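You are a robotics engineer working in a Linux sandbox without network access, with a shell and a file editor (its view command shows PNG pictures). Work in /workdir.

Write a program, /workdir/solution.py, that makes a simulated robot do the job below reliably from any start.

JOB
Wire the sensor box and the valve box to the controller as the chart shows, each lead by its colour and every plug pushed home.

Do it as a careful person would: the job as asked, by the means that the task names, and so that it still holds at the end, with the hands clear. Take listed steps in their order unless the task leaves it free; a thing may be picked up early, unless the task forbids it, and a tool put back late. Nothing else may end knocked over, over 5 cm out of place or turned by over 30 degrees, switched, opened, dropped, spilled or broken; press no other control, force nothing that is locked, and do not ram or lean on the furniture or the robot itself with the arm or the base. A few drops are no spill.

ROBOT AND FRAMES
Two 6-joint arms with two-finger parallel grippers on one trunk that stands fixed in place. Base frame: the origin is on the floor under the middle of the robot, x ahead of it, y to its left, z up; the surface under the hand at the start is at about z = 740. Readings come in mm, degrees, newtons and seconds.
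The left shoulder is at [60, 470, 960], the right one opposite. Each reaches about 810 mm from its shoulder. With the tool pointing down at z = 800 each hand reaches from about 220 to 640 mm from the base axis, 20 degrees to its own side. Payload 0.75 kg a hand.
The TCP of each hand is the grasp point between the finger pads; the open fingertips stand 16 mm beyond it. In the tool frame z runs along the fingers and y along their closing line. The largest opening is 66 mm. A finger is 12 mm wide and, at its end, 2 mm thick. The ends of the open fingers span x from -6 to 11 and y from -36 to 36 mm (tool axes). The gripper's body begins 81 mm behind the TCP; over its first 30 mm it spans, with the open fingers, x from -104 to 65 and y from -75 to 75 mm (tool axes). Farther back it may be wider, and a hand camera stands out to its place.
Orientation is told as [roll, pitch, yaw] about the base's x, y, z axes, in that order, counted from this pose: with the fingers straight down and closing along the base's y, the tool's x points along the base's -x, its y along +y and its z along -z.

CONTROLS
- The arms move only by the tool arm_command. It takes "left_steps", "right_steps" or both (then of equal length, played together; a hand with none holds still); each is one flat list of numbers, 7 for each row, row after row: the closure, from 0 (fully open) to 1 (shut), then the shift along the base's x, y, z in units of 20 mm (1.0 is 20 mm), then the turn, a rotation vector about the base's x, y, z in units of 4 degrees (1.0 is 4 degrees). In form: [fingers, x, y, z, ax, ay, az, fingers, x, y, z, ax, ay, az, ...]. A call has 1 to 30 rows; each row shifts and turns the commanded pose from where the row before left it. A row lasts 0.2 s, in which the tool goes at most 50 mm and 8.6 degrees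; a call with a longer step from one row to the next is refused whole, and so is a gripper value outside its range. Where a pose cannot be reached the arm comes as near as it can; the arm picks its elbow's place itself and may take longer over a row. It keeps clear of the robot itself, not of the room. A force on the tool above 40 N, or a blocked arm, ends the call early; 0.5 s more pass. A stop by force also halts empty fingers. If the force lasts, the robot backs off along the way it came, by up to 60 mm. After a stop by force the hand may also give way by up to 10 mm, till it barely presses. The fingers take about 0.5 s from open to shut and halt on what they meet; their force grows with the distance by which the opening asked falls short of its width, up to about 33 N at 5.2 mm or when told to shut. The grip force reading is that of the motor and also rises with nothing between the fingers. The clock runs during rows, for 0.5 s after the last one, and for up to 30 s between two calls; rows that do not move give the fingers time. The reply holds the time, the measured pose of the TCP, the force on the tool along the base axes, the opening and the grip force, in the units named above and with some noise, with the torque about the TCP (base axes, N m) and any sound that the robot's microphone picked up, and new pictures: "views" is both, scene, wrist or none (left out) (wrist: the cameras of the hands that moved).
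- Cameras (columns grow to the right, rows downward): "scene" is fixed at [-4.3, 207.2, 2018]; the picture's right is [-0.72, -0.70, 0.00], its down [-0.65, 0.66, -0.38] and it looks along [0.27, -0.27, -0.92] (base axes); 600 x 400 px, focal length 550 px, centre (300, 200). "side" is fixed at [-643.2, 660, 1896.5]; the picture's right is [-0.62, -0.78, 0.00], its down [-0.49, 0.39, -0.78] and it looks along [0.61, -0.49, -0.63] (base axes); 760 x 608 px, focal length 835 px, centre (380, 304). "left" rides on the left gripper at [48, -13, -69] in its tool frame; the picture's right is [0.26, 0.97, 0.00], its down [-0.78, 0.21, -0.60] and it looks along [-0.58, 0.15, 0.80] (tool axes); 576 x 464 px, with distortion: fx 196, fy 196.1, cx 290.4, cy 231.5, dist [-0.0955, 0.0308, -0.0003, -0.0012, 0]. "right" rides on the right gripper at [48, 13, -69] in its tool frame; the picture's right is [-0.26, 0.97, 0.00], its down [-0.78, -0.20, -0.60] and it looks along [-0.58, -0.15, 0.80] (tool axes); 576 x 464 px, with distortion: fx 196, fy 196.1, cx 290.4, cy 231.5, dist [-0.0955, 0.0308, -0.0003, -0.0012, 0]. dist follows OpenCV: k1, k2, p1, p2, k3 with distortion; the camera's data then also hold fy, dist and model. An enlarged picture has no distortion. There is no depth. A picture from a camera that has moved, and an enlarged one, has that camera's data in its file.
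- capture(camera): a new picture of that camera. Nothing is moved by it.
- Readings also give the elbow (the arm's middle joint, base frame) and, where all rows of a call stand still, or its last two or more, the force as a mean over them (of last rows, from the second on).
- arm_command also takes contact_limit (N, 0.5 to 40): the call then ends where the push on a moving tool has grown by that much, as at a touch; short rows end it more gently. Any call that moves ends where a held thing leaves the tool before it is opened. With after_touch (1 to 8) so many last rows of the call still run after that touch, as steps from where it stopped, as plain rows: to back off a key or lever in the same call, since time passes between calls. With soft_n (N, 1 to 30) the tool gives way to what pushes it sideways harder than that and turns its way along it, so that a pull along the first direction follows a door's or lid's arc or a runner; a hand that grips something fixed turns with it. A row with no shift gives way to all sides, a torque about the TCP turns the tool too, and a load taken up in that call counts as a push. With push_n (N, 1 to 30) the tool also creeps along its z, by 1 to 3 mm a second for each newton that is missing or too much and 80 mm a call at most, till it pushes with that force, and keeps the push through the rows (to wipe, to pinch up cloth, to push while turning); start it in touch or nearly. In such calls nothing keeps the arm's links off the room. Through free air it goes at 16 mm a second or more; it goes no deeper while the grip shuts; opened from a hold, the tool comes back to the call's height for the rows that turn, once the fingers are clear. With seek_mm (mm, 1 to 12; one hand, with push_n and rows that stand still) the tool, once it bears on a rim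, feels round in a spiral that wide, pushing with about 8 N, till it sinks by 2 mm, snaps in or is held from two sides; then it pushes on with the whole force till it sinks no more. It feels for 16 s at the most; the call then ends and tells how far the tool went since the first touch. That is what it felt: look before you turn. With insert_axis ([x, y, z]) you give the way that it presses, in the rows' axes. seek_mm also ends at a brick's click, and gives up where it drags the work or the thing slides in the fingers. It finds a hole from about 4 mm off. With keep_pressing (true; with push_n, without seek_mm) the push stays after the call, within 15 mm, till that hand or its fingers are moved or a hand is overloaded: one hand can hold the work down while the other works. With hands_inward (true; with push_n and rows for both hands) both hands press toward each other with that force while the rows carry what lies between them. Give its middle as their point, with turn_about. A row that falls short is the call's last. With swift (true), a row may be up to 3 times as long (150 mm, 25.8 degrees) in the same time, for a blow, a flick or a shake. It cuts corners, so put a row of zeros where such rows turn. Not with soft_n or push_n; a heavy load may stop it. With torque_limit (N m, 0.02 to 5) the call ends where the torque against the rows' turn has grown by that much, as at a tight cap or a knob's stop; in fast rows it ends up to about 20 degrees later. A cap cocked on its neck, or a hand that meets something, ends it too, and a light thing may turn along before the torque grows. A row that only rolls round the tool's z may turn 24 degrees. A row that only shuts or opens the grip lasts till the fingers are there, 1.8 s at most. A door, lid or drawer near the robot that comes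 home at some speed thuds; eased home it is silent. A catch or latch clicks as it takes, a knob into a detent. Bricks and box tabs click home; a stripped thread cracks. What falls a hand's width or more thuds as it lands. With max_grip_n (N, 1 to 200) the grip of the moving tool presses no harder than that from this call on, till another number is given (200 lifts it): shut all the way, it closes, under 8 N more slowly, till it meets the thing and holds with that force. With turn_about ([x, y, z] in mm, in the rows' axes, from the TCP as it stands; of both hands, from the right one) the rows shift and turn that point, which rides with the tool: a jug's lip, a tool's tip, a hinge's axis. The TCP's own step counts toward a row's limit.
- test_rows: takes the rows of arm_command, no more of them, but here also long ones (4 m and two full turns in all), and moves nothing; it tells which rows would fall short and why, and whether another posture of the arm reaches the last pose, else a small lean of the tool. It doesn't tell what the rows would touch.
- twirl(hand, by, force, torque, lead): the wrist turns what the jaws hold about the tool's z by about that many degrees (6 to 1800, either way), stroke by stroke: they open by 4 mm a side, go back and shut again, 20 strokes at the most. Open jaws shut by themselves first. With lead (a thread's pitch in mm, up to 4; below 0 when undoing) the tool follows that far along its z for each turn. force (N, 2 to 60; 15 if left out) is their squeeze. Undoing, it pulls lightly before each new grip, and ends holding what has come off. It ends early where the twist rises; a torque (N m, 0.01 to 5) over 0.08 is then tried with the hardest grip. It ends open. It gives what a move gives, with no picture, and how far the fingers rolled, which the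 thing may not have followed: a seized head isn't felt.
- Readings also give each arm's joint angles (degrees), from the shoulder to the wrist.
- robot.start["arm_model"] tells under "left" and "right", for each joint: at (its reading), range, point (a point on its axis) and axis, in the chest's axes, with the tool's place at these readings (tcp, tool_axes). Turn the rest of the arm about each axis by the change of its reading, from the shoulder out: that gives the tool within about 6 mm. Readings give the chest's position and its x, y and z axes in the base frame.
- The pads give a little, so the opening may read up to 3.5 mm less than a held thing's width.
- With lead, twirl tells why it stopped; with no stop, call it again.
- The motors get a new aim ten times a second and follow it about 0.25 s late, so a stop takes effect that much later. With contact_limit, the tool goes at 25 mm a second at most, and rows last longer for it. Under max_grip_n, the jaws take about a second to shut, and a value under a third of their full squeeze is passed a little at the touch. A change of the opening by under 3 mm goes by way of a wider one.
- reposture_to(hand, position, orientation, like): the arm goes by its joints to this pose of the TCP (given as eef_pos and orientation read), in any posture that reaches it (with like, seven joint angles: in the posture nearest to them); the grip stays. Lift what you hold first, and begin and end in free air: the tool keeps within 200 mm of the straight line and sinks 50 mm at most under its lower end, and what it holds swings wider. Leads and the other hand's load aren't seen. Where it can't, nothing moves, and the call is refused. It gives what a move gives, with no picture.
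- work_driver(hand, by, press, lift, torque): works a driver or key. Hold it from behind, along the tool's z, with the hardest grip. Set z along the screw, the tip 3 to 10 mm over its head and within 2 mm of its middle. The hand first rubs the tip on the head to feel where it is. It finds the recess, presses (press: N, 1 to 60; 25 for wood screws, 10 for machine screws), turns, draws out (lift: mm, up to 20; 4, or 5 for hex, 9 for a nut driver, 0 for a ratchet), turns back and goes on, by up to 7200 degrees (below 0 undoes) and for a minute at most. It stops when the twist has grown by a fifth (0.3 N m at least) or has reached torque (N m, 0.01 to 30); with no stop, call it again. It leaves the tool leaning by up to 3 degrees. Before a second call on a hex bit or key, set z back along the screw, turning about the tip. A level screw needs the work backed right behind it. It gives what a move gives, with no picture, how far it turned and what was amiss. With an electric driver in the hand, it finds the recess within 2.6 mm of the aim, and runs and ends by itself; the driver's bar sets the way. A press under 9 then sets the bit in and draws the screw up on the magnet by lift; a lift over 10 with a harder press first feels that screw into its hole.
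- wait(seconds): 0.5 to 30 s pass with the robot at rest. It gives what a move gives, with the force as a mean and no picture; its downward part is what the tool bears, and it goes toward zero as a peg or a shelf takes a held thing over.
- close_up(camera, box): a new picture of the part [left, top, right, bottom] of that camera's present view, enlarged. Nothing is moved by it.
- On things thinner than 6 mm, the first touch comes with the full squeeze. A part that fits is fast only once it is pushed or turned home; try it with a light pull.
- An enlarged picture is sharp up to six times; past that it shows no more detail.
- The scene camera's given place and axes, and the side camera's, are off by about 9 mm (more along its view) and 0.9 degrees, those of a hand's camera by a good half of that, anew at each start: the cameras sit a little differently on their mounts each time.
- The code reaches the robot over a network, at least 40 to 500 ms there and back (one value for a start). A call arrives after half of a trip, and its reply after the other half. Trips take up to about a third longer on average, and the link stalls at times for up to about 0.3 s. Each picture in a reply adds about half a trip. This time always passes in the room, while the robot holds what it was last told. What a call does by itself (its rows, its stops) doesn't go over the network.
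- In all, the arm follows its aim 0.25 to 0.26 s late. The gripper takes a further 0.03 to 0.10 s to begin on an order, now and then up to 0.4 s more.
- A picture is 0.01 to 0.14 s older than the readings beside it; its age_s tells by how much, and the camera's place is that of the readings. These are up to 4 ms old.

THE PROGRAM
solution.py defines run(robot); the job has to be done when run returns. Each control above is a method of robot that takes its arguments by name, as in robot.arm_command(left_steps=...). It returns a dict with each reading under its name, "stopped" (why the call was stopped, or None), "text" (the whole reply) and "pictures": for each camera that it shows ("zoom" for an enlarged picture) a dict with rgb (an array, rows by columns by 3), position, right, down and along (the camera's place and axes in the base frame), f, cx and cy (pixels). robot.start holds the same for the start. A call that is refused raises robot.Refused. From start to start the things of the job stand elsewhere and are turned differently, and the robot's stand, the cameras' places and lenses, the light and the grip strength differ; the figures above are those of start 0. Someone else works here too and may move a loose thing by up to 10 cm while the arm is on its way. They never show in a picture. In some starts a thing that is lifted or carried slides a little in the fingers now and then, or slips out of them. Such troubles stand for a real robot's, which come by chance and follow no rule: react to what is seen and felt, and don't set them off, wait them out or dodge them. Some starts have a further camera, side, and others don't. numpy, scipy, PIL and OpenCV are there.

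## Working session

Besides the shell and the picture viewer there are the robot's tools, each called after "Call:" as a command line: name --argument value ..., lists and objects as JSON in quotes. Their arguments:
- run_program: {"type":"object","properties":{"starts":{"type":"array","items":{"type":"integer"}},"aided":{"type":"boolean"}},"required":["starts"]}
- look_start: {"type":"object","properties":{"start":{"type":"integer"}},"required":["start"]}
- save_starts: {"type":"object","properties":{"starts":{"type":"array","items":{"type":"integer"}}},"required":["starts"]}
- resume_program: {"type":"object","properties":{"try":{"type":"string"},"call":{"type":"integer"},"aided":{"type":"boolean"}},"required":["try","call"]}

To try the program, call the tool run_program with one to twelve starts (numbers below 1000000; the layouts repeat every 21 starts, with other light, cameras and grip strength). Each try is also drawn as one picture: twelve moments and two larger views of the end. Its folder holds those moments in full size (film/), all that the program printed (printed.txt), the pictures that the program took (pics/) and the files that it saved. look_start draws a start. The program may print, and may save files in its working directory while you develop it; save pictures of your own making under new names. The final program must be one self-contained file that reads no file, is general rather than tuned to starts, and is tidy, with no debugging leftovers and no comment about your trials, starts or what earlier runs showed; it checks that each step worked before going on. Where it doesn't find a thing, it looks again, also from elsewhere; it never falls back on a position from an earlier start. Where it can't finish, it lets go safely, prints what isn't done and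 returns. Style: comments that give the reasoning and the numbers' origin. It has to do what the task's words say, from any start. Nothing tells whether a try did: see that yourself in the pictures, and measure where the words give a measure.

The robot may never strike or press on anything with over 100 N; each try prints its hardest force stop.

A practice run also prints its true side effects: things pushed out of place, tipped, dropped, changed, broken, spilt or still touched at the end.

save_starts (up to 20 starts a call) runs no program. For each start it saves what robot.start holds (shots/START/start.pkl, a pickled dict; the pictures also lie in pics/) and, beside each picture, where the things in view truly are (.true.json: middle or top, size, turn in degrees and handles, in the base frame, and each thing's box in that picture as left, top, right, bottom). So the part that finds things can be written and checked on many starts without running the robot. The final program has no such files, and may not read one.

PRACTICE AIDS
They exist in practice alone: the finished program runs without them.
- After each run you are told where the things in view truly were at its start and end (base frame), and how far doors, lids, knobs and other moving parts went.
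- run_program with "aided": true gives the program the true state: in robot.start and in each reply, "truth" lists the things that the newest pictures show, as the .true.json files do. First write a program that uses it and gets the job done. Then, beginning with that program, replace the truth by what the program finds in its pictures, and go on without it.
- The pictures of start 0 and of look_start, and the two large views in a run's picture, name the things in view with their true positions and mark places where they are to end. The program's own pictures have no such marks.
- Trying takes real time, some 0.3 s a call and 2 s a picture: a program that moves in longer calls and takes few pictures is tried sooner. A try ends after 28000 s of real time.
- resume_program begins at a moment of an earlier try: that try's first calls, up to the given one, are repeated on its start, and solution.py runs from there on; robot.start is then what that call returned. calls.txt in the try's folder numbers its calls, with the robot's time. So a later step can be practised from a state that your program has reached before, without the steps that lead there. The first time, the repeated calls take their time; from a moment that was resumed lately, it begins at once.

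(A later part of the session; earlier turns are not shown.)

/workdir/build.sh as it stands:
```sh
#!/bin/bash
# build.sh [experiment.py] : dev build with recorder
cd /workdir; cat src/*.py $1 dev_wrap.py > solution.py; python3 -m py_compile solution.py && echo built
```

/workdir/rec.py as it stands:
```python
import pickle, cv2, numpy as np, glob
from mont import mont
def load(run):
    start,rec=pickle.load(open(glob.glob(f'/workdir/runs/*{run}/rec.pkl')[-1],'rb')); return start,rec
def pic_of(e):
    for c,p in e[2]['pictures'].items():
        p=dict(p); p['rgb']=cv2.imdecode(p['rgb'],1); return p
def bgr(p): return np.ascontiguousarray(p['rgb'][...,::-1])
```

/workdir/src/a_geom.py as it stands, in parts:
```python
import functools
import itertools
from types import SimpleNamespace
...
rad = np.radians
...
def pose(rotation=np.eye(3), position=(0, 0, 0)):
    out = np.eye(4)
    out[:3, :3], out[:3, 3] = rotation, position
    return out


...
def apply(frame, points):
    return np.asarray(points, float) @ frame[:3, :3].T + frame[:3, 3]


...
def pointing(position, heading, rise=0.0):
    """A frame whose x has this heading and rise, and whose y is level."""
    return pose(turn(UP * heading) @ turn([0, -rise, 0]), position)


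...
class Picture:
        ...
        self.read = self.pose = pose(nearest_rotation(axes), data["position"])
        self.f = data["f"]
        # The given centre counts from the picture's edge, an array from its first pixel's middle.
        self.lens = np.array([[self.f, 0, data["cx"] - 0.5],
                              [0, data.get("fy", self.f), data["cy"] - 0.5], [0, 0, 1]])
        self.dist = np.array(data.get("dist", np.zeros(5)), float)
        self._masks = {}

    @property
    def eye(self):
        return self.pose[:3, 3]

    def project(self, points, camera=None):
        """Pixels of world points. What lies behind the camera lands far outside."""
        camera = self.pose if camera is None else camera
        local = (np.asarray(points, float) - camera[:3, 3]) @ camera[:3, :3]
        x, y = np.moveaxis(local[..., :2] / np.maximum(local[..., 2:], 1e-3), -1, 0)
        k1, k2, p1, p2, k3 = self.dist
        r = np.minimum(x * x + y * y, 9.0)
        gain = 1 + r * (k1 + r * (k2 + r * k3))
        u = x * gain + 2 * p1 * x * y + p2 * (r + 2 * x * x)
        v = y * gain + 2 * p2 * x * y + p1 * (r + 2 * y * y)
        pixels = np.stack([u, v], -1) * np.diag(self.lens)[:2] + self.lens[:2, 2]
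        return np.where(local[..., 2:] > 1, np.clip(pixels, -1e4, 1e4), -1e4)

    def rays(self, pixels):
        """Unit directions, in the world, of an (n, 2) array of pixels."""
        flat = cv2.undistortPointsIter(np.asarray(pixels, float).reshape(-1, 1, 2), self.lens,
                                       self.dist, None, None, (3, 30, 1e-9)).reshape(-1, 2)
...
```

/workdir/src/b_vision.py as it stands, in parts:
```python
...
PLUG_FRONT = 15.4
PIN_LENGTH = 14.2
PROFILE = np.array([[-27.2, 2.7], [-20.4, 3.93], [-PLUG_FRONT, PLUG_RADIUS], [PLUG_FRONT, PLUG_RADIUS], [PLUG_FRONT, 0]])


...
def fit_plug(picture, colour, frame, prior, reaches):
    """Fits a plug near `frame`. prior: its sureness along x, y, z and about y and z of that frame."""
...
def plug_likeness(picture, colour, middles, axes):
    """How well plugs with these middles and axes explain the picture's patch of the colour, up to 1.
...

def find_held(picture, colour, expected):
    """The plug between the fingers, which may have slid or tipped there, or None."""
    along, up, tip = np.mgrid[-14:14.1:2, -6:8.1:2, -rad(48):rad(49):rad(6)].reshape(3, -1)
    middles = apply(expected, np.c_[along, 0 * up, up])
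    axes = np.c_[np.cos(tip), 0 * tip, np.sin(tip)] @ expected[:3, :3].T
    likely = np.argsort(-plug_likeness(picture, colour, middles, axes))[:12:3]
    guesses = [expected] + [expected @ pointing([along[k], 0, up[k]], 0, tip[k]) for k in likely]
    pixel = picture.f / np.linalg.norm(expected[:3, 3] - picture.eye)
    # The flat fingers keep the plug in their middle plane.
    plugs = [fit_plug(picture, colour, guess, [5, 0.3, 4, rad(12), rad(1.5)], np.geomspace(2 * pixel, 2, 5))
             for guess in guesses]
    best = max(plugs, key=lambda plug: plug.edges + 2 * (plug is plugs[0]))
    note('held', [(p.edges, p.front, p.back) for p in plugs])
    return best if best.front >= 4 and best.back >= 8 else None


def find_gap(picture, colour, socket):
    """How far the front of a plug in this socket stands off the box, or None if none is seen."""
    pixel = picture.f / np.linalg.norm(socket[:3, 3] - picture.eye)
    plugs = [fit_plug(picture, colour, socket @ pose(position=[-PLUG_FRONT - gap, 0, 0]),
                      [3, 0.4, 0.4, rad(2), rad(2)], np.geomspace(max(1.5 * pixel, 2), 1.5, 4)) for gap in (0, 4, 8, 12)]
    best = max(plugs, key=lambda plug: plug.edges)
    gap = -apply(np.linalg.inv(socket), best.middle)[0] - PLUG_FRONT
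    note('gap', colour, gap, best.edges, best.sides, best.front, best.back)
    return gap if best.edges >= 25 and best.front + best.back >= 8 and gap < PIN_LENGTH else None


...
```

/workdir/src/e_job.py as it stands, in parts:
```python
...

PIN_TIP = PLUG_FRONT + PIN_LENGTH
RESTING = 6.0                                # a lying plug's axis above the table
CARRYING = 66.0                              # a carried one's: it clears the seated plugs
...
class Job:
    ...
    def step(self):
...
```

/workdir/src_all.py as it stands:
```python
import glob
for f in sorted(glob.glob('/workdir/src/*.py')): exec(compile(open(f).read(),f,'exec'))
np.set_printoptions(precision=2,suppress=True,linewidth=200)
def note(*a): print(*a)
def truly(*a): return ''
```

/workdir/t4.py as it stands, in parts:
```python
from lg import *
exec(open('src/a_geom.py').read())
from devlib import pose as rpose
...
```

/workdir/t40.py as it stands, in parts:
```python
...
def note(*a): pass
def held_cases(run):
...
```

View /workdir/v/a.png

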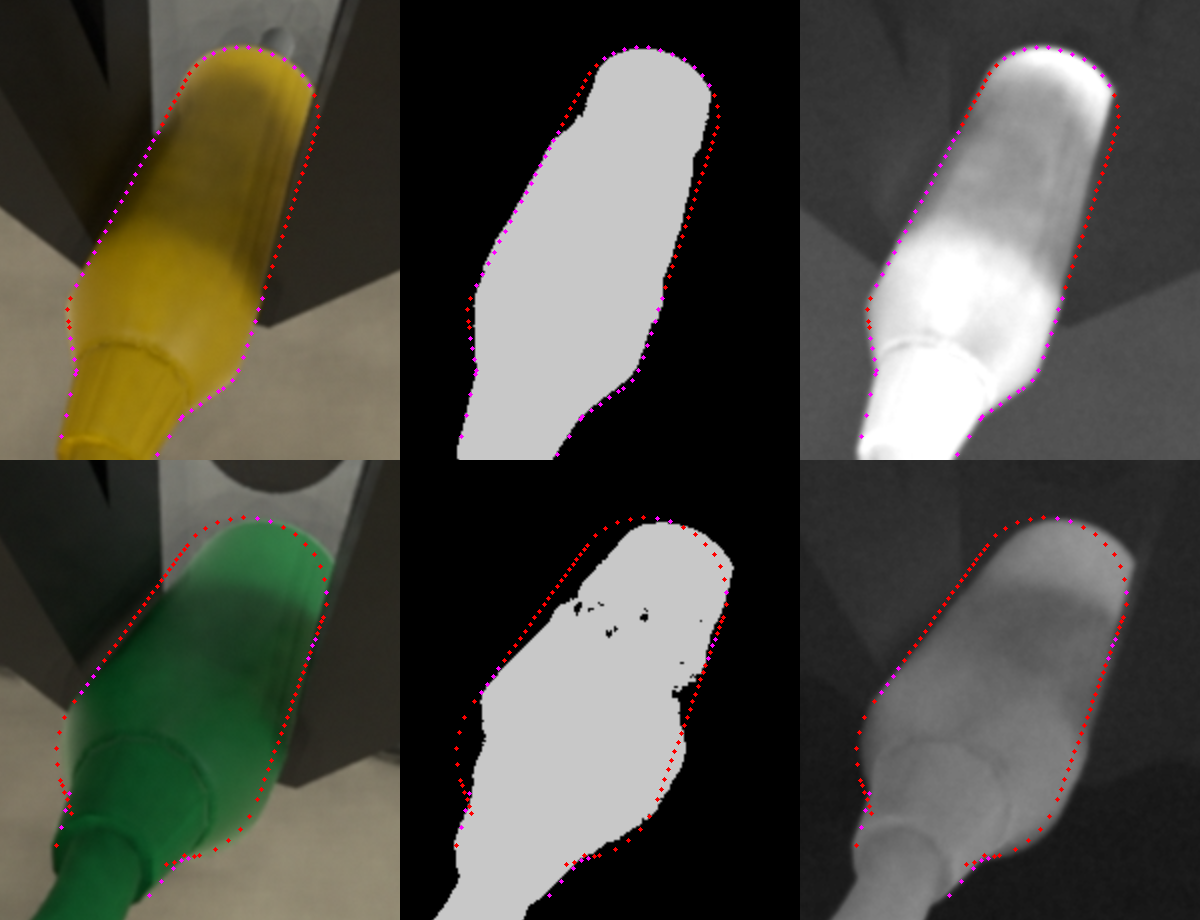

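```bash
cd /workdir && cat > t41.py <<'EOF'
import sys,copy
src=open('t40.py').read().split("if __name__")[0]; exec(src)
def reduced(p,k):
    q=copy.copy(p); q._masks={}
    w,h=round(p.width/k),round(p.height/k)
    q.rgb=cv2.resize(p.rgb,(w,h),interpolation=cv2.INTER_AREA); q.grey=q.rgb.mean(2); q.height,q.width=h,w
    sx,sy=w/p.width,h/p.height
    q.lens=np.array([[sx,0,(sx-1)/2],[0,sy,(sy-1)/2],[0,0,1]])@p.lens; q.f=p.f*sx
    return q
res=[]
for run in sys.argv[1:]:
    for k,p,col,exp,lean in held_cases(run):
        out=[]
        for target in (None,3.5,2.5):
            pixel = p.f / np.linalg.norm(exp[:3, 3] - p.eye)
            q=p if target is None else reduced(p,pixel/target); pixel=target or pixel
            pl=fit_plug(q,col,exp,[5, 0.3, 4, rad(12), rad(1.5)], np.geomspace(2 * pixel, 2 if target is None else 1.5, 5))
            tip=apply(np.linalg.inv(exp)@pl.frame,[PIN_TIP,0,0])-[PIN_TIP,0,0]
            out.append([pl.edges,pl.front,pl.back,*tip])
        out=np.array(out); res.append(out)
        if out[0,0]<36 or abs(out[0,3:]-out[1,3:]).max()>1.0: print(run,k,col,lean,*[o.round(1).tolist() for o in out])
res=np.array(res); good=res[:,0,0]>=36
print(len(res),good.sum()); print(res[good].mean(0)); print((res[good,1:,3:]-res[good,:1,3:]).std(0))
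EOF
time python3 t41.py 012_start13 012_start3 012_start7 012_start8
```

```text
012_start13 312 green 35.0 [18.0, 3.0, 8.0, 2.1, 1.6, -0.2] [53.0, 11.0, 13.0, -0.4, -0.5, 0.0] [59.0, 11.0, 17.0, -0.1, -0.5, -0.0]
012_start13 336 green 35.0 [31.0, 9.0, 7.0, -1.4, -0.0, -2.2] [48.0, 11.0, 10.0, -1.1, 0.1, -2.3] [56.0, 11.0, 16.0, -0.7, 0.2, -2.5]
012_start13 340 green 35.0 [27.0, 8.0, 8.0, -1.3, -0.3, -2.2] [41.0, 9.0, 12.0, -0.9, -0.2, -2.3] [52.0, 10.0, 16.0, -0.5, -0.2, -2.4]
012_start13 363 green 35.0 [26.0, 7.0, 7.0, -1.9, 0.0, -5.0] [41.0, 10.0, 10.0, -2.0, 0.1, -4.9] [44.0, 10.0, 12.0, -1.5, 0.2, -5.1]
012_start13 367 green 35.0 [30.0, 7.0, 9.0, -1.8, 0.1, -5.0] [44.0, 10.0, 11.0, -1.5, 0.1, -5.0] [50.0, 10.0, 15.0, -1.3, 0.1, -5.2]
012_start13 426 green 25.0 [22.0, 2.0, 9.0, 0.8, -2.4, -0.2] [34.0, 3.0, 17.0, 0.9, -4.1, -3.9] [42.0, 3.0, 20.0, 0.7, -3.6, -3.7]
012_start13 470 green 25.0 [48.0, 10.0, 17.0, 0.2, 0.1, -4.5] [44.0, 1.0, 14.0, -2.7, -4.9, -17.2] [44.0, 2.0, 11.0, -2.3, -4.8, -16.0]
012_start13 499 green 25.0 [19.0, 9.0, 0.0, 12.9, -6.7, -14.3] [17.0, 1.0, 4.0, -2.1, 0.1, 2.3] [53.0, 11.0, 22.0, -0.7, -0.3, 1.4]
012_start13 888 green 25.0 [29.0, 3.0, 4.0, 1.0, -4.0, -1.2] [48.0, 11.0, 19.0, 1.3, -0.4, -0.5] [53.0, 11.0, 22.0, 1.7, -0.4, -0.6]
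012_start13 988 green 25.0 [33.0, 4.0, 8.0, 0.1, -3.6, 3.6] [52.0, 11.0, 22.0, -0.1, -0.3, 3.0] [56.0, 11.0, 22.0, 0.0, -0.3, 3.0]
012_start3 191 green 25.0 [7.0, 0.0, 6.0, -0.4, 0.2, -0.9] [10.0, 0.0, 9.0, 0.5, -0.1, -2.7] [15.0, 0.0, 10.0, -0.5, 0.3, -0.3]
012_start3 196 green 25.0 [4.0, 0.0, 0.0, 0.7, -0.0, 3.2] [10.0, 0.0, 6.0, 0.4, 0.7, 5.7] [12.0, 0.0, 9.0, 0.7, -0.3, -4.0]
012_start3 205 green 25.0 [8.0, 0.0, 7.0, 0.3, 0.7, 2.9] [14.0, 0.0, 9.0, 0.6, 0.7, 5.7] [14.0, 0.0, 9.0, 1.2, -0.0, -0.1]
012_start3 354 blue 25.0 [32.0, 0.0, 16.0, -2.2, -1.5, 11.6] [71.0, 17.0, 20.0, -4.7, -1.0, 16.1] [79.0, 17.0, 20.0, -4.8, -1.0, 16.2]
012_start3 398 green 25.0 [34.0, 12.0, 13.0, 3.3, 0.7, -6.5] [53.0, 13.0, 21.0, 3.7, 0.7, -6.7] [60.0, 12.0, 23.0, 4.1, 0.7, -6.8]
012_start7 106 yellow 15.0 [55.0, 11.0, 1.0, 6.2, 6.7, -5.0] [54.0, 11.0, 0.0, 5.0, 6.5, -4.2] [45.0, 13.0, 2.0, -4.1, 1.7, 8.4]
012_start7 179 green 25.0 [17.0, 0.0, 2.0, -1.1, 0.6, -5.6] [60.0, 10.0, 20.0, -6.1, 0.6, -5.6] [67.0, 10.0, 24.0, -6.0, 0.6, -5.7]
012_start7 245 green 25.0 [33.0, 9.0, 12.0, -1.3, 0.1, -3.1] [51.0, 9.0, 19.0, -0.9, 0.1, -3.3] [56.0, 9.0, 23.0, -0.7, 0.0, -3.3]
012_start7 285 green 25.0 [4.0, 0.0, 0.0, -11.0, 1.0, 19.6] [7.0, 0.0, 4.0, -3.2, 1.1, 18.6] [10.0, 0.0, 8.0, -0.5, 0.4, 8.2]
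012_start7 372 green 25.0 [8.0, 0.0, 3.0, 7.4, 0.2, -6.4] [20.0, 2.0, 8.0, -8.6, 4.6, 1.1] [14.0, 0.0, 5.0, -13.3, 2.2, 23.5]
012_start7 396 green 25.0 [0.0, 0.0, 0.0, 0.0, -0.0, -0.0] [0.0, 0.0, 0.0, 0.0, -0.0, -0.0] [0.0, 0.0, 0.0, 0.0, -0.0, -0.0]
012_start7 401 green 25.0 [0.0, 0.0, 0.0, 0.0, -0.0, 0.0] [4.0, 0.0, 4.0, -2.3, -0.5, -11.1] [10.0, 0.0, 10.0, -1.8, 0.3, -7.8]
012_start7 412 green 25.0 [7.0, 0.0, 6.0, -0.4, 1.3, -1.8] [10.0, 0.0, 10.0, -0.5, 0.2, -4.8] [11.0, 0.0, 11.0, -0.3, 0.2, -4.9]
012_start7 447 green 25.0 [34.0, 7.0, 11.0, -2.3, -0.4, -5.0] [43.0, 8.0, 13.0, -2.1, -0.4, -5.0] [53.0, 8.0, 21.0, -1.7, -0.3, -5.3]
012_start7 475 green 25.0 [0.0, 0.0, 0.0, -0.0, -0.0, 0.0] [0.0, 0.0, 0.0, -0.0, -0.0, 0.0] [6.0, 0.0, 2.0, 0.9, 0.5, 3.5]
012_start7 482 green 25.0 [10.0, 0.0, 2.0, -15.5, 0.6, 36.7] [16.0, 0.0, 5.0, -11.9, 0.8, 36.5] [12.0, 1.0, 0.0, -9.6, 0.7, 23.7]
012_start7 488 green 25.0 [8.0, 0.0, 7.0, 8.2, 0.1, 2.9] [9.0, 0.0, 7.0, 7.8, 0.3, 2.7] [0.0, 0.0, 0.0, 0.0, 0.0, -0.0]
012_start7 511 green 25.0 [13.0, 2.0, 0.0, 2.5, 5.3, 15.6] [15.0, 0.0, 5.0, -5.3, 0.9, 28.9] [19.0, 0.0, 6.0, -4.3, 0.9, 28.8]
012_start7 584 red 15.0 [53.0, 1.0, 14.0, -1.5, 5.3, 10.9] [56.0, 6.0, 6.0, 0.2, 5.4, 11.5] [65.0, 2.0, 17.0, -0.9, 5.5, 9.0]
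012_start7 695 blue 25.0 [39.0, 9.0, 18.0, -14.2, 0.0, 24.8] [58.0, 11.0, 18.0, -11.5, -0.6, 22.7] [62.0, 13.0, 18.0, -11.8, -0.3, 23.0]
012_start7 701 blue 25.0 [48.0, 11.0, 18.0, -10.1, -1.2, 21.6] [61.0, 14.0, 18.0, -11.3, -0.8, 22.6] [62.0, 13.0, 18.0, -11.7, -0.6, 22.9]
012_start8 366 yellow 25.0 [24.0, 4.0, 0.0, -21.4, -0.4, -3.4] [27.0, 3.0, 0.0, -21.3, -0.3, -4.1] [67.0, 4.0, 23.0, -4.9, 2.2, -12.3]
012_start8 371 yellow 25.0 [40.0, 2.0, 15.0, 8.2, 5.8, -16.2] [10.0, 0.0, 7.0, 7.0, 0.3, 1.1] [14.0, 0.0, 11.0, 8.1, 0.4, -4.4]
012_start8 375 yellow 25.0 [43.0, 3.0, 17.0, 8.4, 6.0, -18.6] [10.0, 0.0, 9.0, 7.0, 0.3, -4.8] [11.0, 0.0, 9.0, 6.8, 0.4, -4.7]
012_start8 402 yellow 25.0 [58.0, 3.0, 10.0, -1.7, 2.0, -34.7] [8.0, 0.0, 6.0, 3.5, 0.5, -5.1] [6.0, 0.0, 5.0, 2.0, 0.5, 1.6]
012_start8 441 yellow 25.0 [5.0, 1.0, 0.0, -0.5, -0.6, -6.4] [8.0, 2.0, 0.0, -11.4, 2.2, 8.5] [17.0, 6.0, 0.0, -13.1, 2.1, 7.7]
012_start8 446 yellow 25.0 [4.0, 0.0, 0.0, -0.2, -0.3, -3.6] [11.0, 6.0, 0.0, -11.6, 3.0, 7.9] [4.0, 0.0, 0.0, 0.0, -0.2, -1.2]
012_start8 451 yellow 25.0 [7.0, 2.0, 0.0, -5.5, 1.8, 6.3] [14.0, 0.0, 0.0, -20.6, 1.5, 27.1] [13.0, 1.0, 0.0, -1.5, 2.6, 8.9]
012_start8 456 yellow 25.0 [12.0, 0.0, 0.0, -1.2, 0.6, 1.8] [13.0, 1.0, 0.0, -7.5, 1.6, -3.9] [12.0, 0.0, 0.0, -2.4, 1.2, -1.7]
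012_start8 483 yellow 25.0 [14.0, 4.0, 5.0, -7.0, 4.1, 1.6] [24.0, 5.0, 6.0, -6.9, 4.3, 1.7] [22.0, 6.0, 3.0, -8.2, 3.9, 2.7]
012_start8 488 yellow 25.0 [15.0, 2.0, 3.0, -6.7, 4.2, -1.1] [18.0, 3.0, 4.0, -10.9, 4.9, 1.1] [13.0, 0.0, 11.0, 9.4, 0.5, 2.8]
132 99
[[50.65 10.57 16.84 -0.95  0.33  1.33]
 [58.84 11.06 20.19 -0.75  0.14  1.76]
 [62.2  11.08 21.21 -0.69  0.02  1.94]]
[[0.74 0.95 3.92]
 [1.51 1.17 4.79]]
real	0m13.280s
user	0m11.831s
sys	0m1.657s
```

```bash
cd /workdir && python3 - <<'EOF'
p='src/a_geom.py'; s=open(p).read()
s=s.replace('''    @property
    def eye(self):
        return self.pose[:3, 3]
''','''    @property
    def eye(self):
        return self.pose[:3, 3]

    def reduced(self, scale):
        """A smaller copy of the picture."""
        small, size = copy.copy(self), np.round(scale * np.array([self.width, self.height])).astype(int)
        small.rgb = cv2.resize(self.rgb, tuple(size), interpolation=cv2.INTER_AREA)
        small.grey, small._masks, (small.width, small.height) = small.rgb.mean(axis=2), {}, size
        x, y = size / [self.width, self.height]
        small.f, small.lens = self.f * x, np.array([[x, 0, (x - 1) / 2], [0, y, (y - 1) / 2], [0, 0, 1]]) @ self.lens
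        return small
''').replace("import functools\n","import copy\nimport functools\n")
open(p,'w').write(s)
p='src/b_vision.py'; s=open(p).read()
a=s.index('def find_held('); b=s.index('def find_gap(')
s=s[:a]+'''def find_held(picture, colour, expected):
    """The plug between the fingers, which may have slid or tipped there, or None."""
    # At its glossy edge the colour fades over 1 mm. With 2.7 pixels to the mm that is a clear step.
    picture = picture.reduced(min(1.0, 2.7 * np.linalg.norm(expected[:3, 3] - picture.eye) / picture.f))
    along, up, tip = np.mgrid[-14:14.1:2, -6:8.1:2, -rad(48):rad(49):rad(6)].reshape(3, -1)
    middles = apply(expected, np.c_[along, 0 * up, up])
    axes = np.c_[np.cos(tip), 0 * tip, np.sin(tip)] @ expected[:3, :3].T
    likely = np.argsort(-plug_likeness(picture, colour, middles, axes))[:18:3]
    guesses = [expected] + [expected @ pointing([along[k], 0, up[k]], 0, tip[k]) for k in likely]
    # The flat fingers keep the plug in their middle plane.
    plugs = [fit_plug(picture, colour, guess, [5, 0.2, 4, rad(12), rad(1)], np.geomspace(6, 1.5, 5)) for guess in guesses]
    note('held', [(p.edges, p.front, p.back) for p in plugs])
    sound = [plug for plug in plugs if plug.front >= 6 and plug.back >= 10
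             and abs(apply(np.linalg.inv(expected) @ plug.frame, [[0, 0, 0], [PIN_TIP, 0, 0]])[:, 1]).max() < 2.5]
    return max(sound, key=lambda plug: plug.edges + 2 * (plug is plugs[0]), default=None)


'''+s[b:]
s=s.replace("PIN_LENGTH = 14.2\n","PIN_LENGTH = 14.2\nPIN_TIP = PLUG_FRONT + PIN_LENGTH\n")
open(p,'w').write(s)
p='src/e_job.py'; s=open(p).read()
s=s.replace("PIN_TIP = PLUG_FRONT + PIN_LENGTH\n","")
open(p,'w').write(s)
EOF
cat > t42.py <<'EOF'
import sys,copy
src=open('t40.py').read().split("if __name__")[0]; exec(src)
errs=[]
for run in sys.argv[1:]:
    start,rec=load(run)
    for k,p,col,exp,lean in held_cases(run):
        pl=find_held(p,col,exp)
        tr=[t for t in rec[k-1][2].get('truth') or [] if t['name']==col+' lab plug']
        t=min(tr,key=lambda t:np.linalg.norm(np.array(t['centre'])-exp[:3,3])) if tr else None
        tt=t and t['tilt']-90
        if pl is None: print(run,k,col,'None truth tilt',tt, t and (np.array(t['centre'])-exp[:3,3]).round(0)); continue
        rise=np.degrees(np.arcsin(pl.frame[2,0]))
        if t is None: continue
        errs.append(rise-tt)
        if abs(rise-tt)>3.5: print(run,k,col,pl.edges,pl.front,pl.back,'rise %.1f truth %d'%(rise,tt))
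errs=np.array(errs); g=abs(errs)<4; print(len(errs),errs[g].mean(),errs[g].std())
EOF
time python3 t42.py 012_start13 012_start3 012_start7 012_start8
```

```text
012_start13 526 green None truth tilt 19 [-5. -4.  1.]
012_start13 969 green 51 12 20 rise 18.1 truth 22
012_start3 421 blue None truth tilt 12 [-3. -2.  2.]
012_start7 285 green None truth tilt -18 [ 4. -1. -6.]
012_start7 412 green None truth tilt -52 [-4. -4. -7.]
012_start7 475 green None truth tilt -29 [ 2. -2. -3.]
012_start7 482 green None truth tilt -65 [-2. -2. -5.]
012_start7 511 green None truth tilt -70 [-3. -3. -4.]
012_start7 695 blue 60 11 18 rise 33.6 truth 40
012_start7 701 blue 62 13 18 rise 36.6 truth 43
012_start8 371 yellow None truth tilt -55 [-20.   7.  -5.]
012_start8 451 yellow None truth tilt -71 [-7.  7.  5.]
012_start8 456 yellow 48 6 15 rise 70.0 truth -69
123 -1.4101581374020118 0.8725554533936808
real	0m19.690s
user	0m18.208s
sys	0m1.672s
```

```bash
cd /workdir && ./build.sh
```

```text
built
```

Call:
run_program --starts '[7,8,13,3]' --aided true

```text
start 7: the program ran to its end; ended at 817 s after 357 calls; force stops 0; side effects: none; picture: runs/017_start7/film.png
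truly, at the start (base frame, mm): red lab lead middle [242.0, 300.0, 742.0]; red lab plug middle [316.0, 379.0, 746.0], turned -59.0 degrees; red lab plug middle [346.0, 327.0, 746.0], turned -60.0 degrees; yellow lab lead middle [351.0, 309.0, 743.0]; yellow lab plug middle [460.0, 309.0, 746.0], turned -106.0 degrees; yellow lab plug middle [443.0, 251.0, 746.0], turned -106.0 degrees; green lab lead middle [344.0, 27.0, 743.0]; green lab plug middle [441.0, 74.0, 746.0], turned -80.0 degrees; green lab plug middle [451.0, 15.0, 746.0], turned -80.0 degrees; blue lab lead middle [346.0, -94.0, 743.0]; blue lab plug middle [451.0, -64.0, 746.0], turned -90.0 degrees; blue lab plug middle [450.0, -124.0, 746.0], turned -90.0 degrees; wiring chart middle [710.0, 43.0, 873.0], turned -88.0 degrees
truly, at the end (base frame, mm): red lab lead middle [399.0, 322.0, 757.0]; red lab plug middle [501.0, 390.0, 776.0], turned -90.0 degrees; red lab plug middle [500.0, 253.0, 775.0], turned -91.0 degrees; yellow lab lead middle [403.0, 252.0, 756.0]; yellow lab plug middle [500.0, 340.0, 776.0], turned -90.0 degrees; yellow lab plug middle [500.0, 162.0, 776.0], turned -90.0 degrees; green lab lead middle [404.0, 23.0, 760.0]; green lab plug middle [500.0, 117.0, 776.0], turned -89.0 degrees; green lab plug middle [500.0, -60.0, 776.0], turned -90.0 degrees; blue lab lead middle [399.0, -42.0, 757.0]; blue lab plug middle [500.0, 27.0, 776.0], turned -88.0 degrees; blue lab plug middle [500.0, -110.0, 776.0], turned -90.0 degrees; orange t-shirt middle [439.0, -523.0, 764.0], its own corners (two of the hem, then the upper outer ends) [[371.0, -534.0, 741.0], [396.0, -532.0, 742.0], [472.0, -569.0, 741.0], [364.0, -414.0, 741.0]], the middle of its top edge [485.0, -474.0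, 742.0], 21% lying open; pressure gauge middle [370.0, 755.0, 765.0], turned -90.0 degrees
Done: all plugs snapped home, and are seen in their sockets.

start 8: the program ran to its end; ended at 746 s after 311 calls; force stops 0; side effects: none; picture: runs/017_start8/film.png
truly, at the start (base frame, mm): red lab lead middle [364.0, 152.0, 743.0]; red lab plug middle [428.0, 236.0, 746.0], turned -53.0 degrees; red lab plug middle [472.0, 189.0, 746.0], turned -59.0 degrees; yellow lab lead middle [430.0, 176.0, 750.0]; yellow lab plug middle [488.0, 114.0, 746.0], turned 52.0 degrees; yellow lab plug middle [467.0, 75.0, 746.0], turned 15.0 degrees; green lab lead middle [343.0, -10.0, 743.0]; green lab plug middle [451.0, -5.0, 746.0], turned -103.0 degrees; green lab plug middle [437.0, -63.0, 746.0], turned -103.0 degrees; blue lab lead middle [269.0, -262.0, 743.0]; blue lab plug middle [339.0, -179.0, 746.0], turned -57.0 degrees; blue lab plug middle [372.0, -229.0, 746.0], turned -56.0 degrees; wiring chart middle [746.0, -38.0, 873.0], turned -85.0 degrees
truly, at the end (base frame, mm): red lab lead middle [400.0, 172.0, 758.0]; red lab plug middle [501.0, 240.0, 776.0], turned -90.0 degrees; red lab plug middle [500.0, 103.0, 776.0], turned -91.0 degrees; yellow lab lead middle [408.0, 117.0, 771.0]; yellow lab plug middle [500.0, 190.0, 776.0], turned -91.0 degrees; yellow lab plug middle [500.0, 13.0, 776.0], turned 89.0 degrees; green lab lead middle [403.0, -122.0, 757.0]; green lab plug middle [500.0, -33.0, 776.0], turned -89.0 degrees; green lab plug middle [500.0, -210.0, 776.0], turned -90.0 degrees; blue lab lead middle [399.0, -192.0, 757.0]; blue lab plug middle [500.0, -123.0, 776.0], turned -89.0 degrees; blue lab plug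 middle [500.0, -260.0, 776.0], turned -90.0 degrees; pressure gauge middle [370.0, 605.0, 765.0], turned -90.0 degrees; orange t-shirt middle [439.0, -673.0, 764.0], its own corners (two of the hem, then the upper outer ends) [[371.0, -684.0, 741.0], [396.0, -682.0, 742.0], [472.0, -719.0, 741.0], [364.0, -564.0, 741.0]], the middle of its top edge [485.0, -624.0, 742.0], 21% lying open; clamp bar middle [535.0, 695.0, 744.0], turned -90.0 degrees
Done: all plugs snapped home, and are seen in their sockets.

start 13: the program ran to its end; ended at 868 s after 401 calls; force stops 0; side effects: none; picture: runs/017_start13/film.png
truly, at the start (base frame, mm): red lab lead middle [297.0, 211.0, 743.0]; red lab plug middle [398.0, 251.0, 746.0], turned -84.0 degrees; red lab plug middle [403.0, 191.0, 746.0], turned -84.0 degrees; yellow lab lead middle [317.0, 142.0, 744.0]; yellow lab plug middle [419.0, 103.0, 746.0], turned -127.0 degrees; yellow lab plug middle [383.0, 55.0, 746.0], turned -127.0 degrees; green lab lead middle [359.0, -101.0, 743.0]; green lab plug middle [453.0, -53.0, 746.0], turned -73.0 degrees; green lab plug middle [470.0, -110.0, 746.0], turned -73.0 degrees; blue lab lead middle [270.0, -238.0, 743.0]; blue lab plug middle [349.0, -164.0, 746.0], turned -63.0 degrees; blue lab plug middle [376.0, -218.0, 746.0], turned -63.0 degrees
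truly, at the end (base frame, mm): red lab lead middle [416.0, 249.0, 761.0]; red lab plug middle [500.0, 290.0, 776.0], turned -90.0 degrees; red lab plug middle [500.0, 153.0, 776.0], turned -92.0 degrees; yellow lab lead middle [401.0, 160.0, 763.0]; yellow lab plug middle [500.0, 240.0, 776.0], turned -89.0 degrees; yellow lab plug middle [500.0, 63.0, 776.0], turned -92.0 degrees; green lab lead middle [403.0, -66.0, 756.0]; green lab plug middle [500.0, 17.0, 776.0], turned -90.0 degrees; green lab plug middle [500.0, -160.0, 776.0], turned -90.0 degrees; blue lab lead middle [399.0, -140.0, 756.0]; blue lab plug middle [500.0, -73.0, 776.0], turned -90.0 degrees; blue lab plug middle [500.0, -210.0, 776.0], turned -90.0 degrees; pressure gauge middle [370.0, 655.0, 765.0], turned -90.0 degrees; orange t-shirt middle [439.0, -623.0, 764.0], its own corners (two of the hem, then the upper outer ends) [[371.0, -634.0, 741.0], [396.0, -632.0, 742.0], [472.0, -669.0, 741.0], [364.0, -514.0, 741.0]], the middle of its top edge [485.0, -574.0, 742.0], 21% lying open
Done: all plugs snapped home, and are seen in their sockets.

start 3: the program ran to its end; ended at 653 s after 323 calls; force stops 0; side effects: none; picture: runs/017_start3/film.png
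truly, at the start (base frame, mm): red lab lead middle [325.0, 384.0, 743.0]; red lab plug middle [442.0, 399.0, 746.0], turned -95.0 degrees; red lab plug middle [413.0, 338.0, 746.0], turned -98.0 degrees; yellow lab lead middle [354.0, 262.0, 743.0]; yellow lab plug middle [465.0, 257.0, 746.0], turned -104.0 degrees; yellow lab plug middle [443.0, 213.0, 746.0], turned -105.0 degrees; green lab lead middle [313.0, -47.0, 743.0]; green lab plug middle [386.0, 32.0, 746.0], turned -58.0 degrees; green lab plug middle [418.0, -19.0, 746.0], turned -58.0 degrees; blue lab lead middle [283.0, -159.0, 744.0]; blue lab plug middle [386.0, -124.0, 746.0], turned -86.0 degrees; blue lab plug middle [389.0, -183.0, 746.0], turned -89.0 degrees; wiring chart middle [731.0, -25.0, 873.0], turned -89.0 degrees
truly, at the end (base frame, mm): red lab lead middle [400.0, 271.0, 757.0]; red lab plug middle [500.0, 340.0, 775.0], turned -90.0 degrees; red lab plug middle [500.0, 203.0, 776.0], turned -90.0 degrees; yellow lab lead middle [403.0, 202.0, 756.0]; yellow lab plug middle [500.0, 290.0, 776.0], turned -90.0 degrees; yellow lab plug middle [500.0, 113.0, 775.0], turned -90.0 degrees; green lab lead middle [403.0, -22.0, 756.0]; green lab plug middle [500.0, 67.0, 776.0], turned -90.0 degrees; green lab plug middle [500.0, -110.0, 776.0], turned -90.0 degrees; blue lab lead middle [399.0, -91.0, 758.0]; blue lab plug middle [500.0, -23.0, 776.0], turned -89.0 degrees; blue lab plug middle [500.0, -160.0, 776.0], turned -90.0 degrees; orange t-shirt middle [439.0, -573.0, 764.0], its own corners (two of the hem, then the upper outer ends) [[371.0, -584.0, 741.0], [396.0, -582.0, 742.0], [472.0, -619.0, 741.0], [364.0, -464.0, 741.0]], the middle of its top edge [485.0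, -524.0, 742.0], 21% lying open; pressure gauge middle [370.0, 705.0, 765.0], turned -90.0 degrees
Done: all plugs snapped home, and are seen in their sockets.
```

```bash
cd /workdir; for r in 7 8 13 3; do echo == $r; grep -E "STEP|SETBACK|ASIDE|RAKE|AGAIN|STOPPED|enter|put down|draw back|slip None|real" runs/017_start$r/log.txt | cut -c1-150; done
```

```text
== 7
[36] STEP red 0 left [310.61 380.38 746.32] 20.00
[55] enter [-1.3  -0.77  0.47] [ 2.04 -0.28 -1.04] [-4.   1.9  0.2] [(488, 390, 775, 0, 1), (372, 295, 746, -38, 0)]
[68] STEP yellow 1 left [455.02 311.83 746.32] 15.00
[81] enter [-1.68 -0.17 -0.89] [ 3.51  0.47 -1.01] [ 1.4 -0.6 -1.4] [(489, 340, 775, 0, 1), (443, 251, 746, -15, 0)]
[94] STEP yellow 4 left [438.66 253.97 746.32] 15.00
[108] enter [-1.29 -0.51  0.16] [ 3.07  0.42 -1.1 ] [-2.3  1.2 -0.6] [(500, 340, 776, 0, 1), (489, 162, 775, 0, 1)]
[121] STEP green 5 left [436.67  76.39 746.32] 25.00
[139] enter [-2.07  0.71 -0.37] [ 3.55  0.27 -0.47] [-2.4  0.2 -0.1] [(489, 118, 776, 0, 1), (453, 19, 746, -13, 0)]
[152] STEP blue 9 right [ 444.53 -123.26  746.32] 25.00
[170] enter [-1.09 -0.03  1.  ] [ 2.45  0.16 -0.51] [-1.4 -0.8  1.3] [(451, -64, 746, -1, 0), (490, -110, 775, 0, 1)]
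[182] STEP red 2 left [417.25 245.19 746.32] 15.00
[198] enter [-1.07 -0.07 -0.03] [ 1.81 -0.58 -0.94] [-0.4  0.1  0.7] [(501, 390, 776, 0, 1), (488, 252, 775, 0, 1)]
[206] enter [-0.78  0.1   0.24] [ 2.77 -0.06 -0.92] [-0.3  0.8  0. ] [(501, 390, 776, 0, 1), (489, 253, 775, -1, 2)]
[218] STEP green 8 left [448.67  21.41 746.32] 25.00
[254] enter [-1.52  0.06  1.  ] [ 3.14 -0.38  0.08] [-3.4  2.2  0.5] [(500, 117, 776, 0, 1), (490, -60, 775, -1, 1)]
[267] STEP blue 7 right [446.87 -62.   746.32] 25.00
[284] draw back
[317] enter [-1.43 -0.38  0.29] [ 1.81  0.17 -0.19] [ 0.5 -0.4 -0.5] [(489, 27, 775, 1, 1), (500, -110, 776, 0, 1)]
[330] enter [-1.19 -0.05 -0.09] [ 2.23 -0.15 -0.62] [-1.5 -0.2  2. ] [(490, 27, 776, 0, 1), (500, -110, 776, 0, 1)]
[357] real 1110.34 cpu 23.28 pics 63
== 8
[36] STEP green 8 right [438.06 -69.52 742.96] 25.00
[51] enter [-1.93  0.33 -0.18] [ 3.21 -0.15 -1.18] [-1.6 -1.5  0.9] [(453, -17, 746, 46, 0), (489, -210, 775, 0, 1)]
[63] STEP green 5 right [452.68 -24.27 742.96] 25.00
[80] enter [-1.8  -0.7  -0.24] [ 2.52 -0.41 -0.65] [-0.2  0.5 -0.1] [(489, -33, 775, 0, 1), (500, -210, 776, 0, 0)]
[92] STEP blue 7 right [ 336.53 -185.5   742.96] 15.00
[112] enter [-1.29  0.46  0.85] [ 2.1   0.43 -0.63] [-0.7  0.3  0.1] [(489, -123, 775, 0, 1), (388, -233, 746, -41, 0)]
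[124] STEP blue 9 right [ 386.76 -238.84  742.96] 25.00
[138] enter [-1.67 -1.11 -0.29] [ 2.96 -0.47 -1.  ] [-1.4 -1.1  1.4] [(500, -123, 776, 1, 0), (490, -260, 775, 0, 2)]
[150] STEP yellow 4 left [469.08  71.5  742.96] 30.00
[194] enter [-1.49  0.    0.65] [ 2.78 -0.26  0.27] [-2.6  2.  -0.1] [(482, 94, 748, 2, -9), (489, 12, 776, 180, 1)]
[207] STEP red 0 left [432.77 230.7  742.96] 25.00
[220] enter [-1.64  0.55 -0.19] [ 3.58 -0.   -0.04] [ 1.1 -0.4  1. ] [(489, 240, 776, 0, 1), (472, 187, 746, 39, 0)]
[232] STEP yellow 1 left [487.91  87.87 742.96] 25.00
[232] ASIDE red [477.81 180.73 742.96] 0.86
[237] put down [436.74 121.32 754.92] -0.82
[240] SETBACK
[243] STEP yellow 1 left [487.34  88.7  742.96] 25.00
[256] enter [-1.47  0.26  1.06] [ 2.85 -0.52  0.16] [-1.7  0.4  0. ] [(489, 190, 775, -1, 1), (500, 13, 776, 179, 0)]
[268] STEP red 2 left [444.43 116.61 742.96] 25.00
[283] enter [-1.12 -0.47 -0.68] [ 2.86  0.03 -0.04] [-0.3 -0.5  0.1] [(501, 240, 776, 0, 0), (489, 103, 776, 0, 0)]
[311] real 990.19 cpu 22.98 pics 62
== 13
[38] STEP red 0 left [397.4  254.32 741.24] 25.00
[51] enter [-0.33  0.27 -0.63] [ 2.27 -0.33 -0.7 ] [-4.6  1.2  2.2] [(488, 289, 774, 0, 1), (413, 179, 746, -12, -1)]
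[68] STEP red 2 left [415.49 178.53 741.24] 20.00
[82] enter [-0.78 -0.24  0.87] [ 3.79 -0.29 -0.04] [-1.4  1.   1.2] [(500, 290, 776, 0, 1), (490, 152, 776, 0, 1)]
[94] STEP yellow 1 left [420.57 106.6  741.24] 20.00
[108] enter [-1.2   0.25  0.31] [ 2.9   0.38 -0.22] [-2.2  1.7  0.2] [(489, 240, 775, 1, 1), (385, 58, 746, -57, 0)]
[121] STEP yellow 4 left [387.22  60.77 741.24] 25.00
[134] enter [-0.85 -0.58  0.54] [ 2.2  -0.22 -0.35] [-2.4  0.3  2.6] [(500, 240, 776, 1, 0), (488, 62, 775, -1, 1)]
[146] STEP green 5 right [455.05 -50.93 741.24] 25.00
[163] enter [-0.62  0.11  0.79] [ 0.47  1.26 -0.02] [-1.9 -1.9  1. ] [(488, 18, 775, 1, 2), (471, -104, 746, -17, 0)]
[181] enter [-2.14  0.38  1.32] [ 1.44 -0.01  0.43] [-2.1 -1.5  0.2] [(490, 18, 775, 0, 2), (471, -103, 746, -20, 0)]
[216] enter [-1.33  1.3   3.04] [-0.99  3.49  0.81] [-3.2 -1.8  0.1] [(487, 21, 776, 1, 2), (471, -103, 746, -22, 0)]
[229] enter [-1.27 -0.85  1.64] [ 1.23 -0.12  0.2 ] [ 0.  -1.9  0.6] [(489, 17, 775, 1, 2), (471, -103, 746, -22, 0)]
[247] put down [434.22 -11.03 753.35] -0.25
[250] SETBACK
[253] STEP green 5 left [441.42  -7.77 741.24] 35.00
[268] enter [-2.1  -0.04  0.3 ] [ 1.09 -0.58 -0.53] [-4.3  3.3  2.9] [(488, 17, 774, -1, 1), (469, -101, 746, -14, 0)]
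[286] enter [-0.54  0.17  1.42] [2.54 0.1  0.68] [-4.4  4.9  1.3] [(489, 18, 775, -1, 1), (469, -100, 746, -18, 0)]
[299] STEP green 8 right [471.   -97.12 741.24] 25.00
[314] enter [-0.96  0.18  0.48] [ 2.56 -0.34 -0.71] [ 0.2  0.  -0.1] [(500, 17, 776, 0, 0), (489, -160, 775, 0, 2)]
[327] STEP blue 7 right [ 350.35 -162.84  741.24] 20.00
[344] enter [-0.69 -0.75  0.48] [ 3.25 -0.28 -0.25] [-2.7 -0.6  0.6] [(489, -73, 776, 1, 1), (387, -214, 746, -49, 0)]
[358] STEP blue 9 right [ 390.27 -211.25  741.24] 25.00
[372] enter [-2.58  0.56 -0.79] [ 3.13  0.01 -0.3 ] [-3.4 -1.3  1.3] [(500, -73, 776, 0, 1), (490, -210, 775, 0, 1)]
[401] real 1243.59 cpu 28.18 pics 69
== 3
[36] STEP yellow 1 left [463.58 259.83 740.86] 15.00
[49] enter [-1.51 -0.62  0.07] [ 2.95  0.09 -0.59] [-0.9  1.4  0. ] [(488, 289, 776, 0, 1), (443, 213, 746, -13, 0)]
[61] STEP yellow 4 left [441.55 214.69 740.86] 20.00
[75] enter [-1.39 -0.47 -0.35] [ 3.27 -0.33 -0.88] [-0.9 -0.9 -0.2] [(500, 290, 776, 0, 0), (488, 112, 775, -1, 2)]
[87] STEP red 2 left [411.2  341.22 740.86] 10.00
[101] enter [-1.28  0.02 -0.36] [ 3.38  0.24 -1.31] [ 0.3  0.9 -0.8] [(445, 388, 746, 46, 0), (489, 203, 776, -1, 1)]
[113] STEP red 0 left [442.1  389.36 740.86] 20.00
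[126] enter [-0.78  0.17 -0.23] [ 2.97  0.05 -0.53] [-0.1  0.1 -0.2] [(487, 339, 776, 0, 1), (500, 203, 776, 0, 1)]
[139] STEP green 5 left [386.01  31.66 740.86] 25.00
[156] enter [-1.19  0.58  0.76] [ 3.12 -0.09 -0.28] [ 0.1 -0.1  0.6] [(488, 67, 776, 0, 2), (427, -17, 746, -16, 0)]
[168] STEP green 8 right [428.44 -16.7  740.86] 25.00
[187] enter [-0.73 -0.57  0.92] [ 2.69  0.15 -0.03] [-0.7 -1.1 -0.4] [(500, 67, 776, 0, 0), (488, -110, 776, 1, 1)]
[199] STEP blue 7 right [ 384.75 -123.29  740.86] 25.00
[241] enter [-0.62  0.49  2.54] [0.25 1.77 1.23] [-2.9 -1.4 -0.6] [(487, -21, 777, 1, 1), (396, -177, 746, -51, 0)]
[259] enter [-0.95 -0.45 -0.52] [ 2.56  0.17 -0.12] [-3.  -3.9  1. ] [(489, -23, 775, 0, 1), (396, -177, 746, -52, 0)]
[271] STEP blue 9 right [ 394.73 -175.3   740.86] 25.00
[295] enter [-1.86 -0.15  0.21] [ 2.85  0.25 -0.21] [-1.2 -1.2 -0.8] [(500, -23, 776, 1, 0), (489, -160, 775, -1, 1)]
[323] real 919.15 cpu 20.54 pics 60
```

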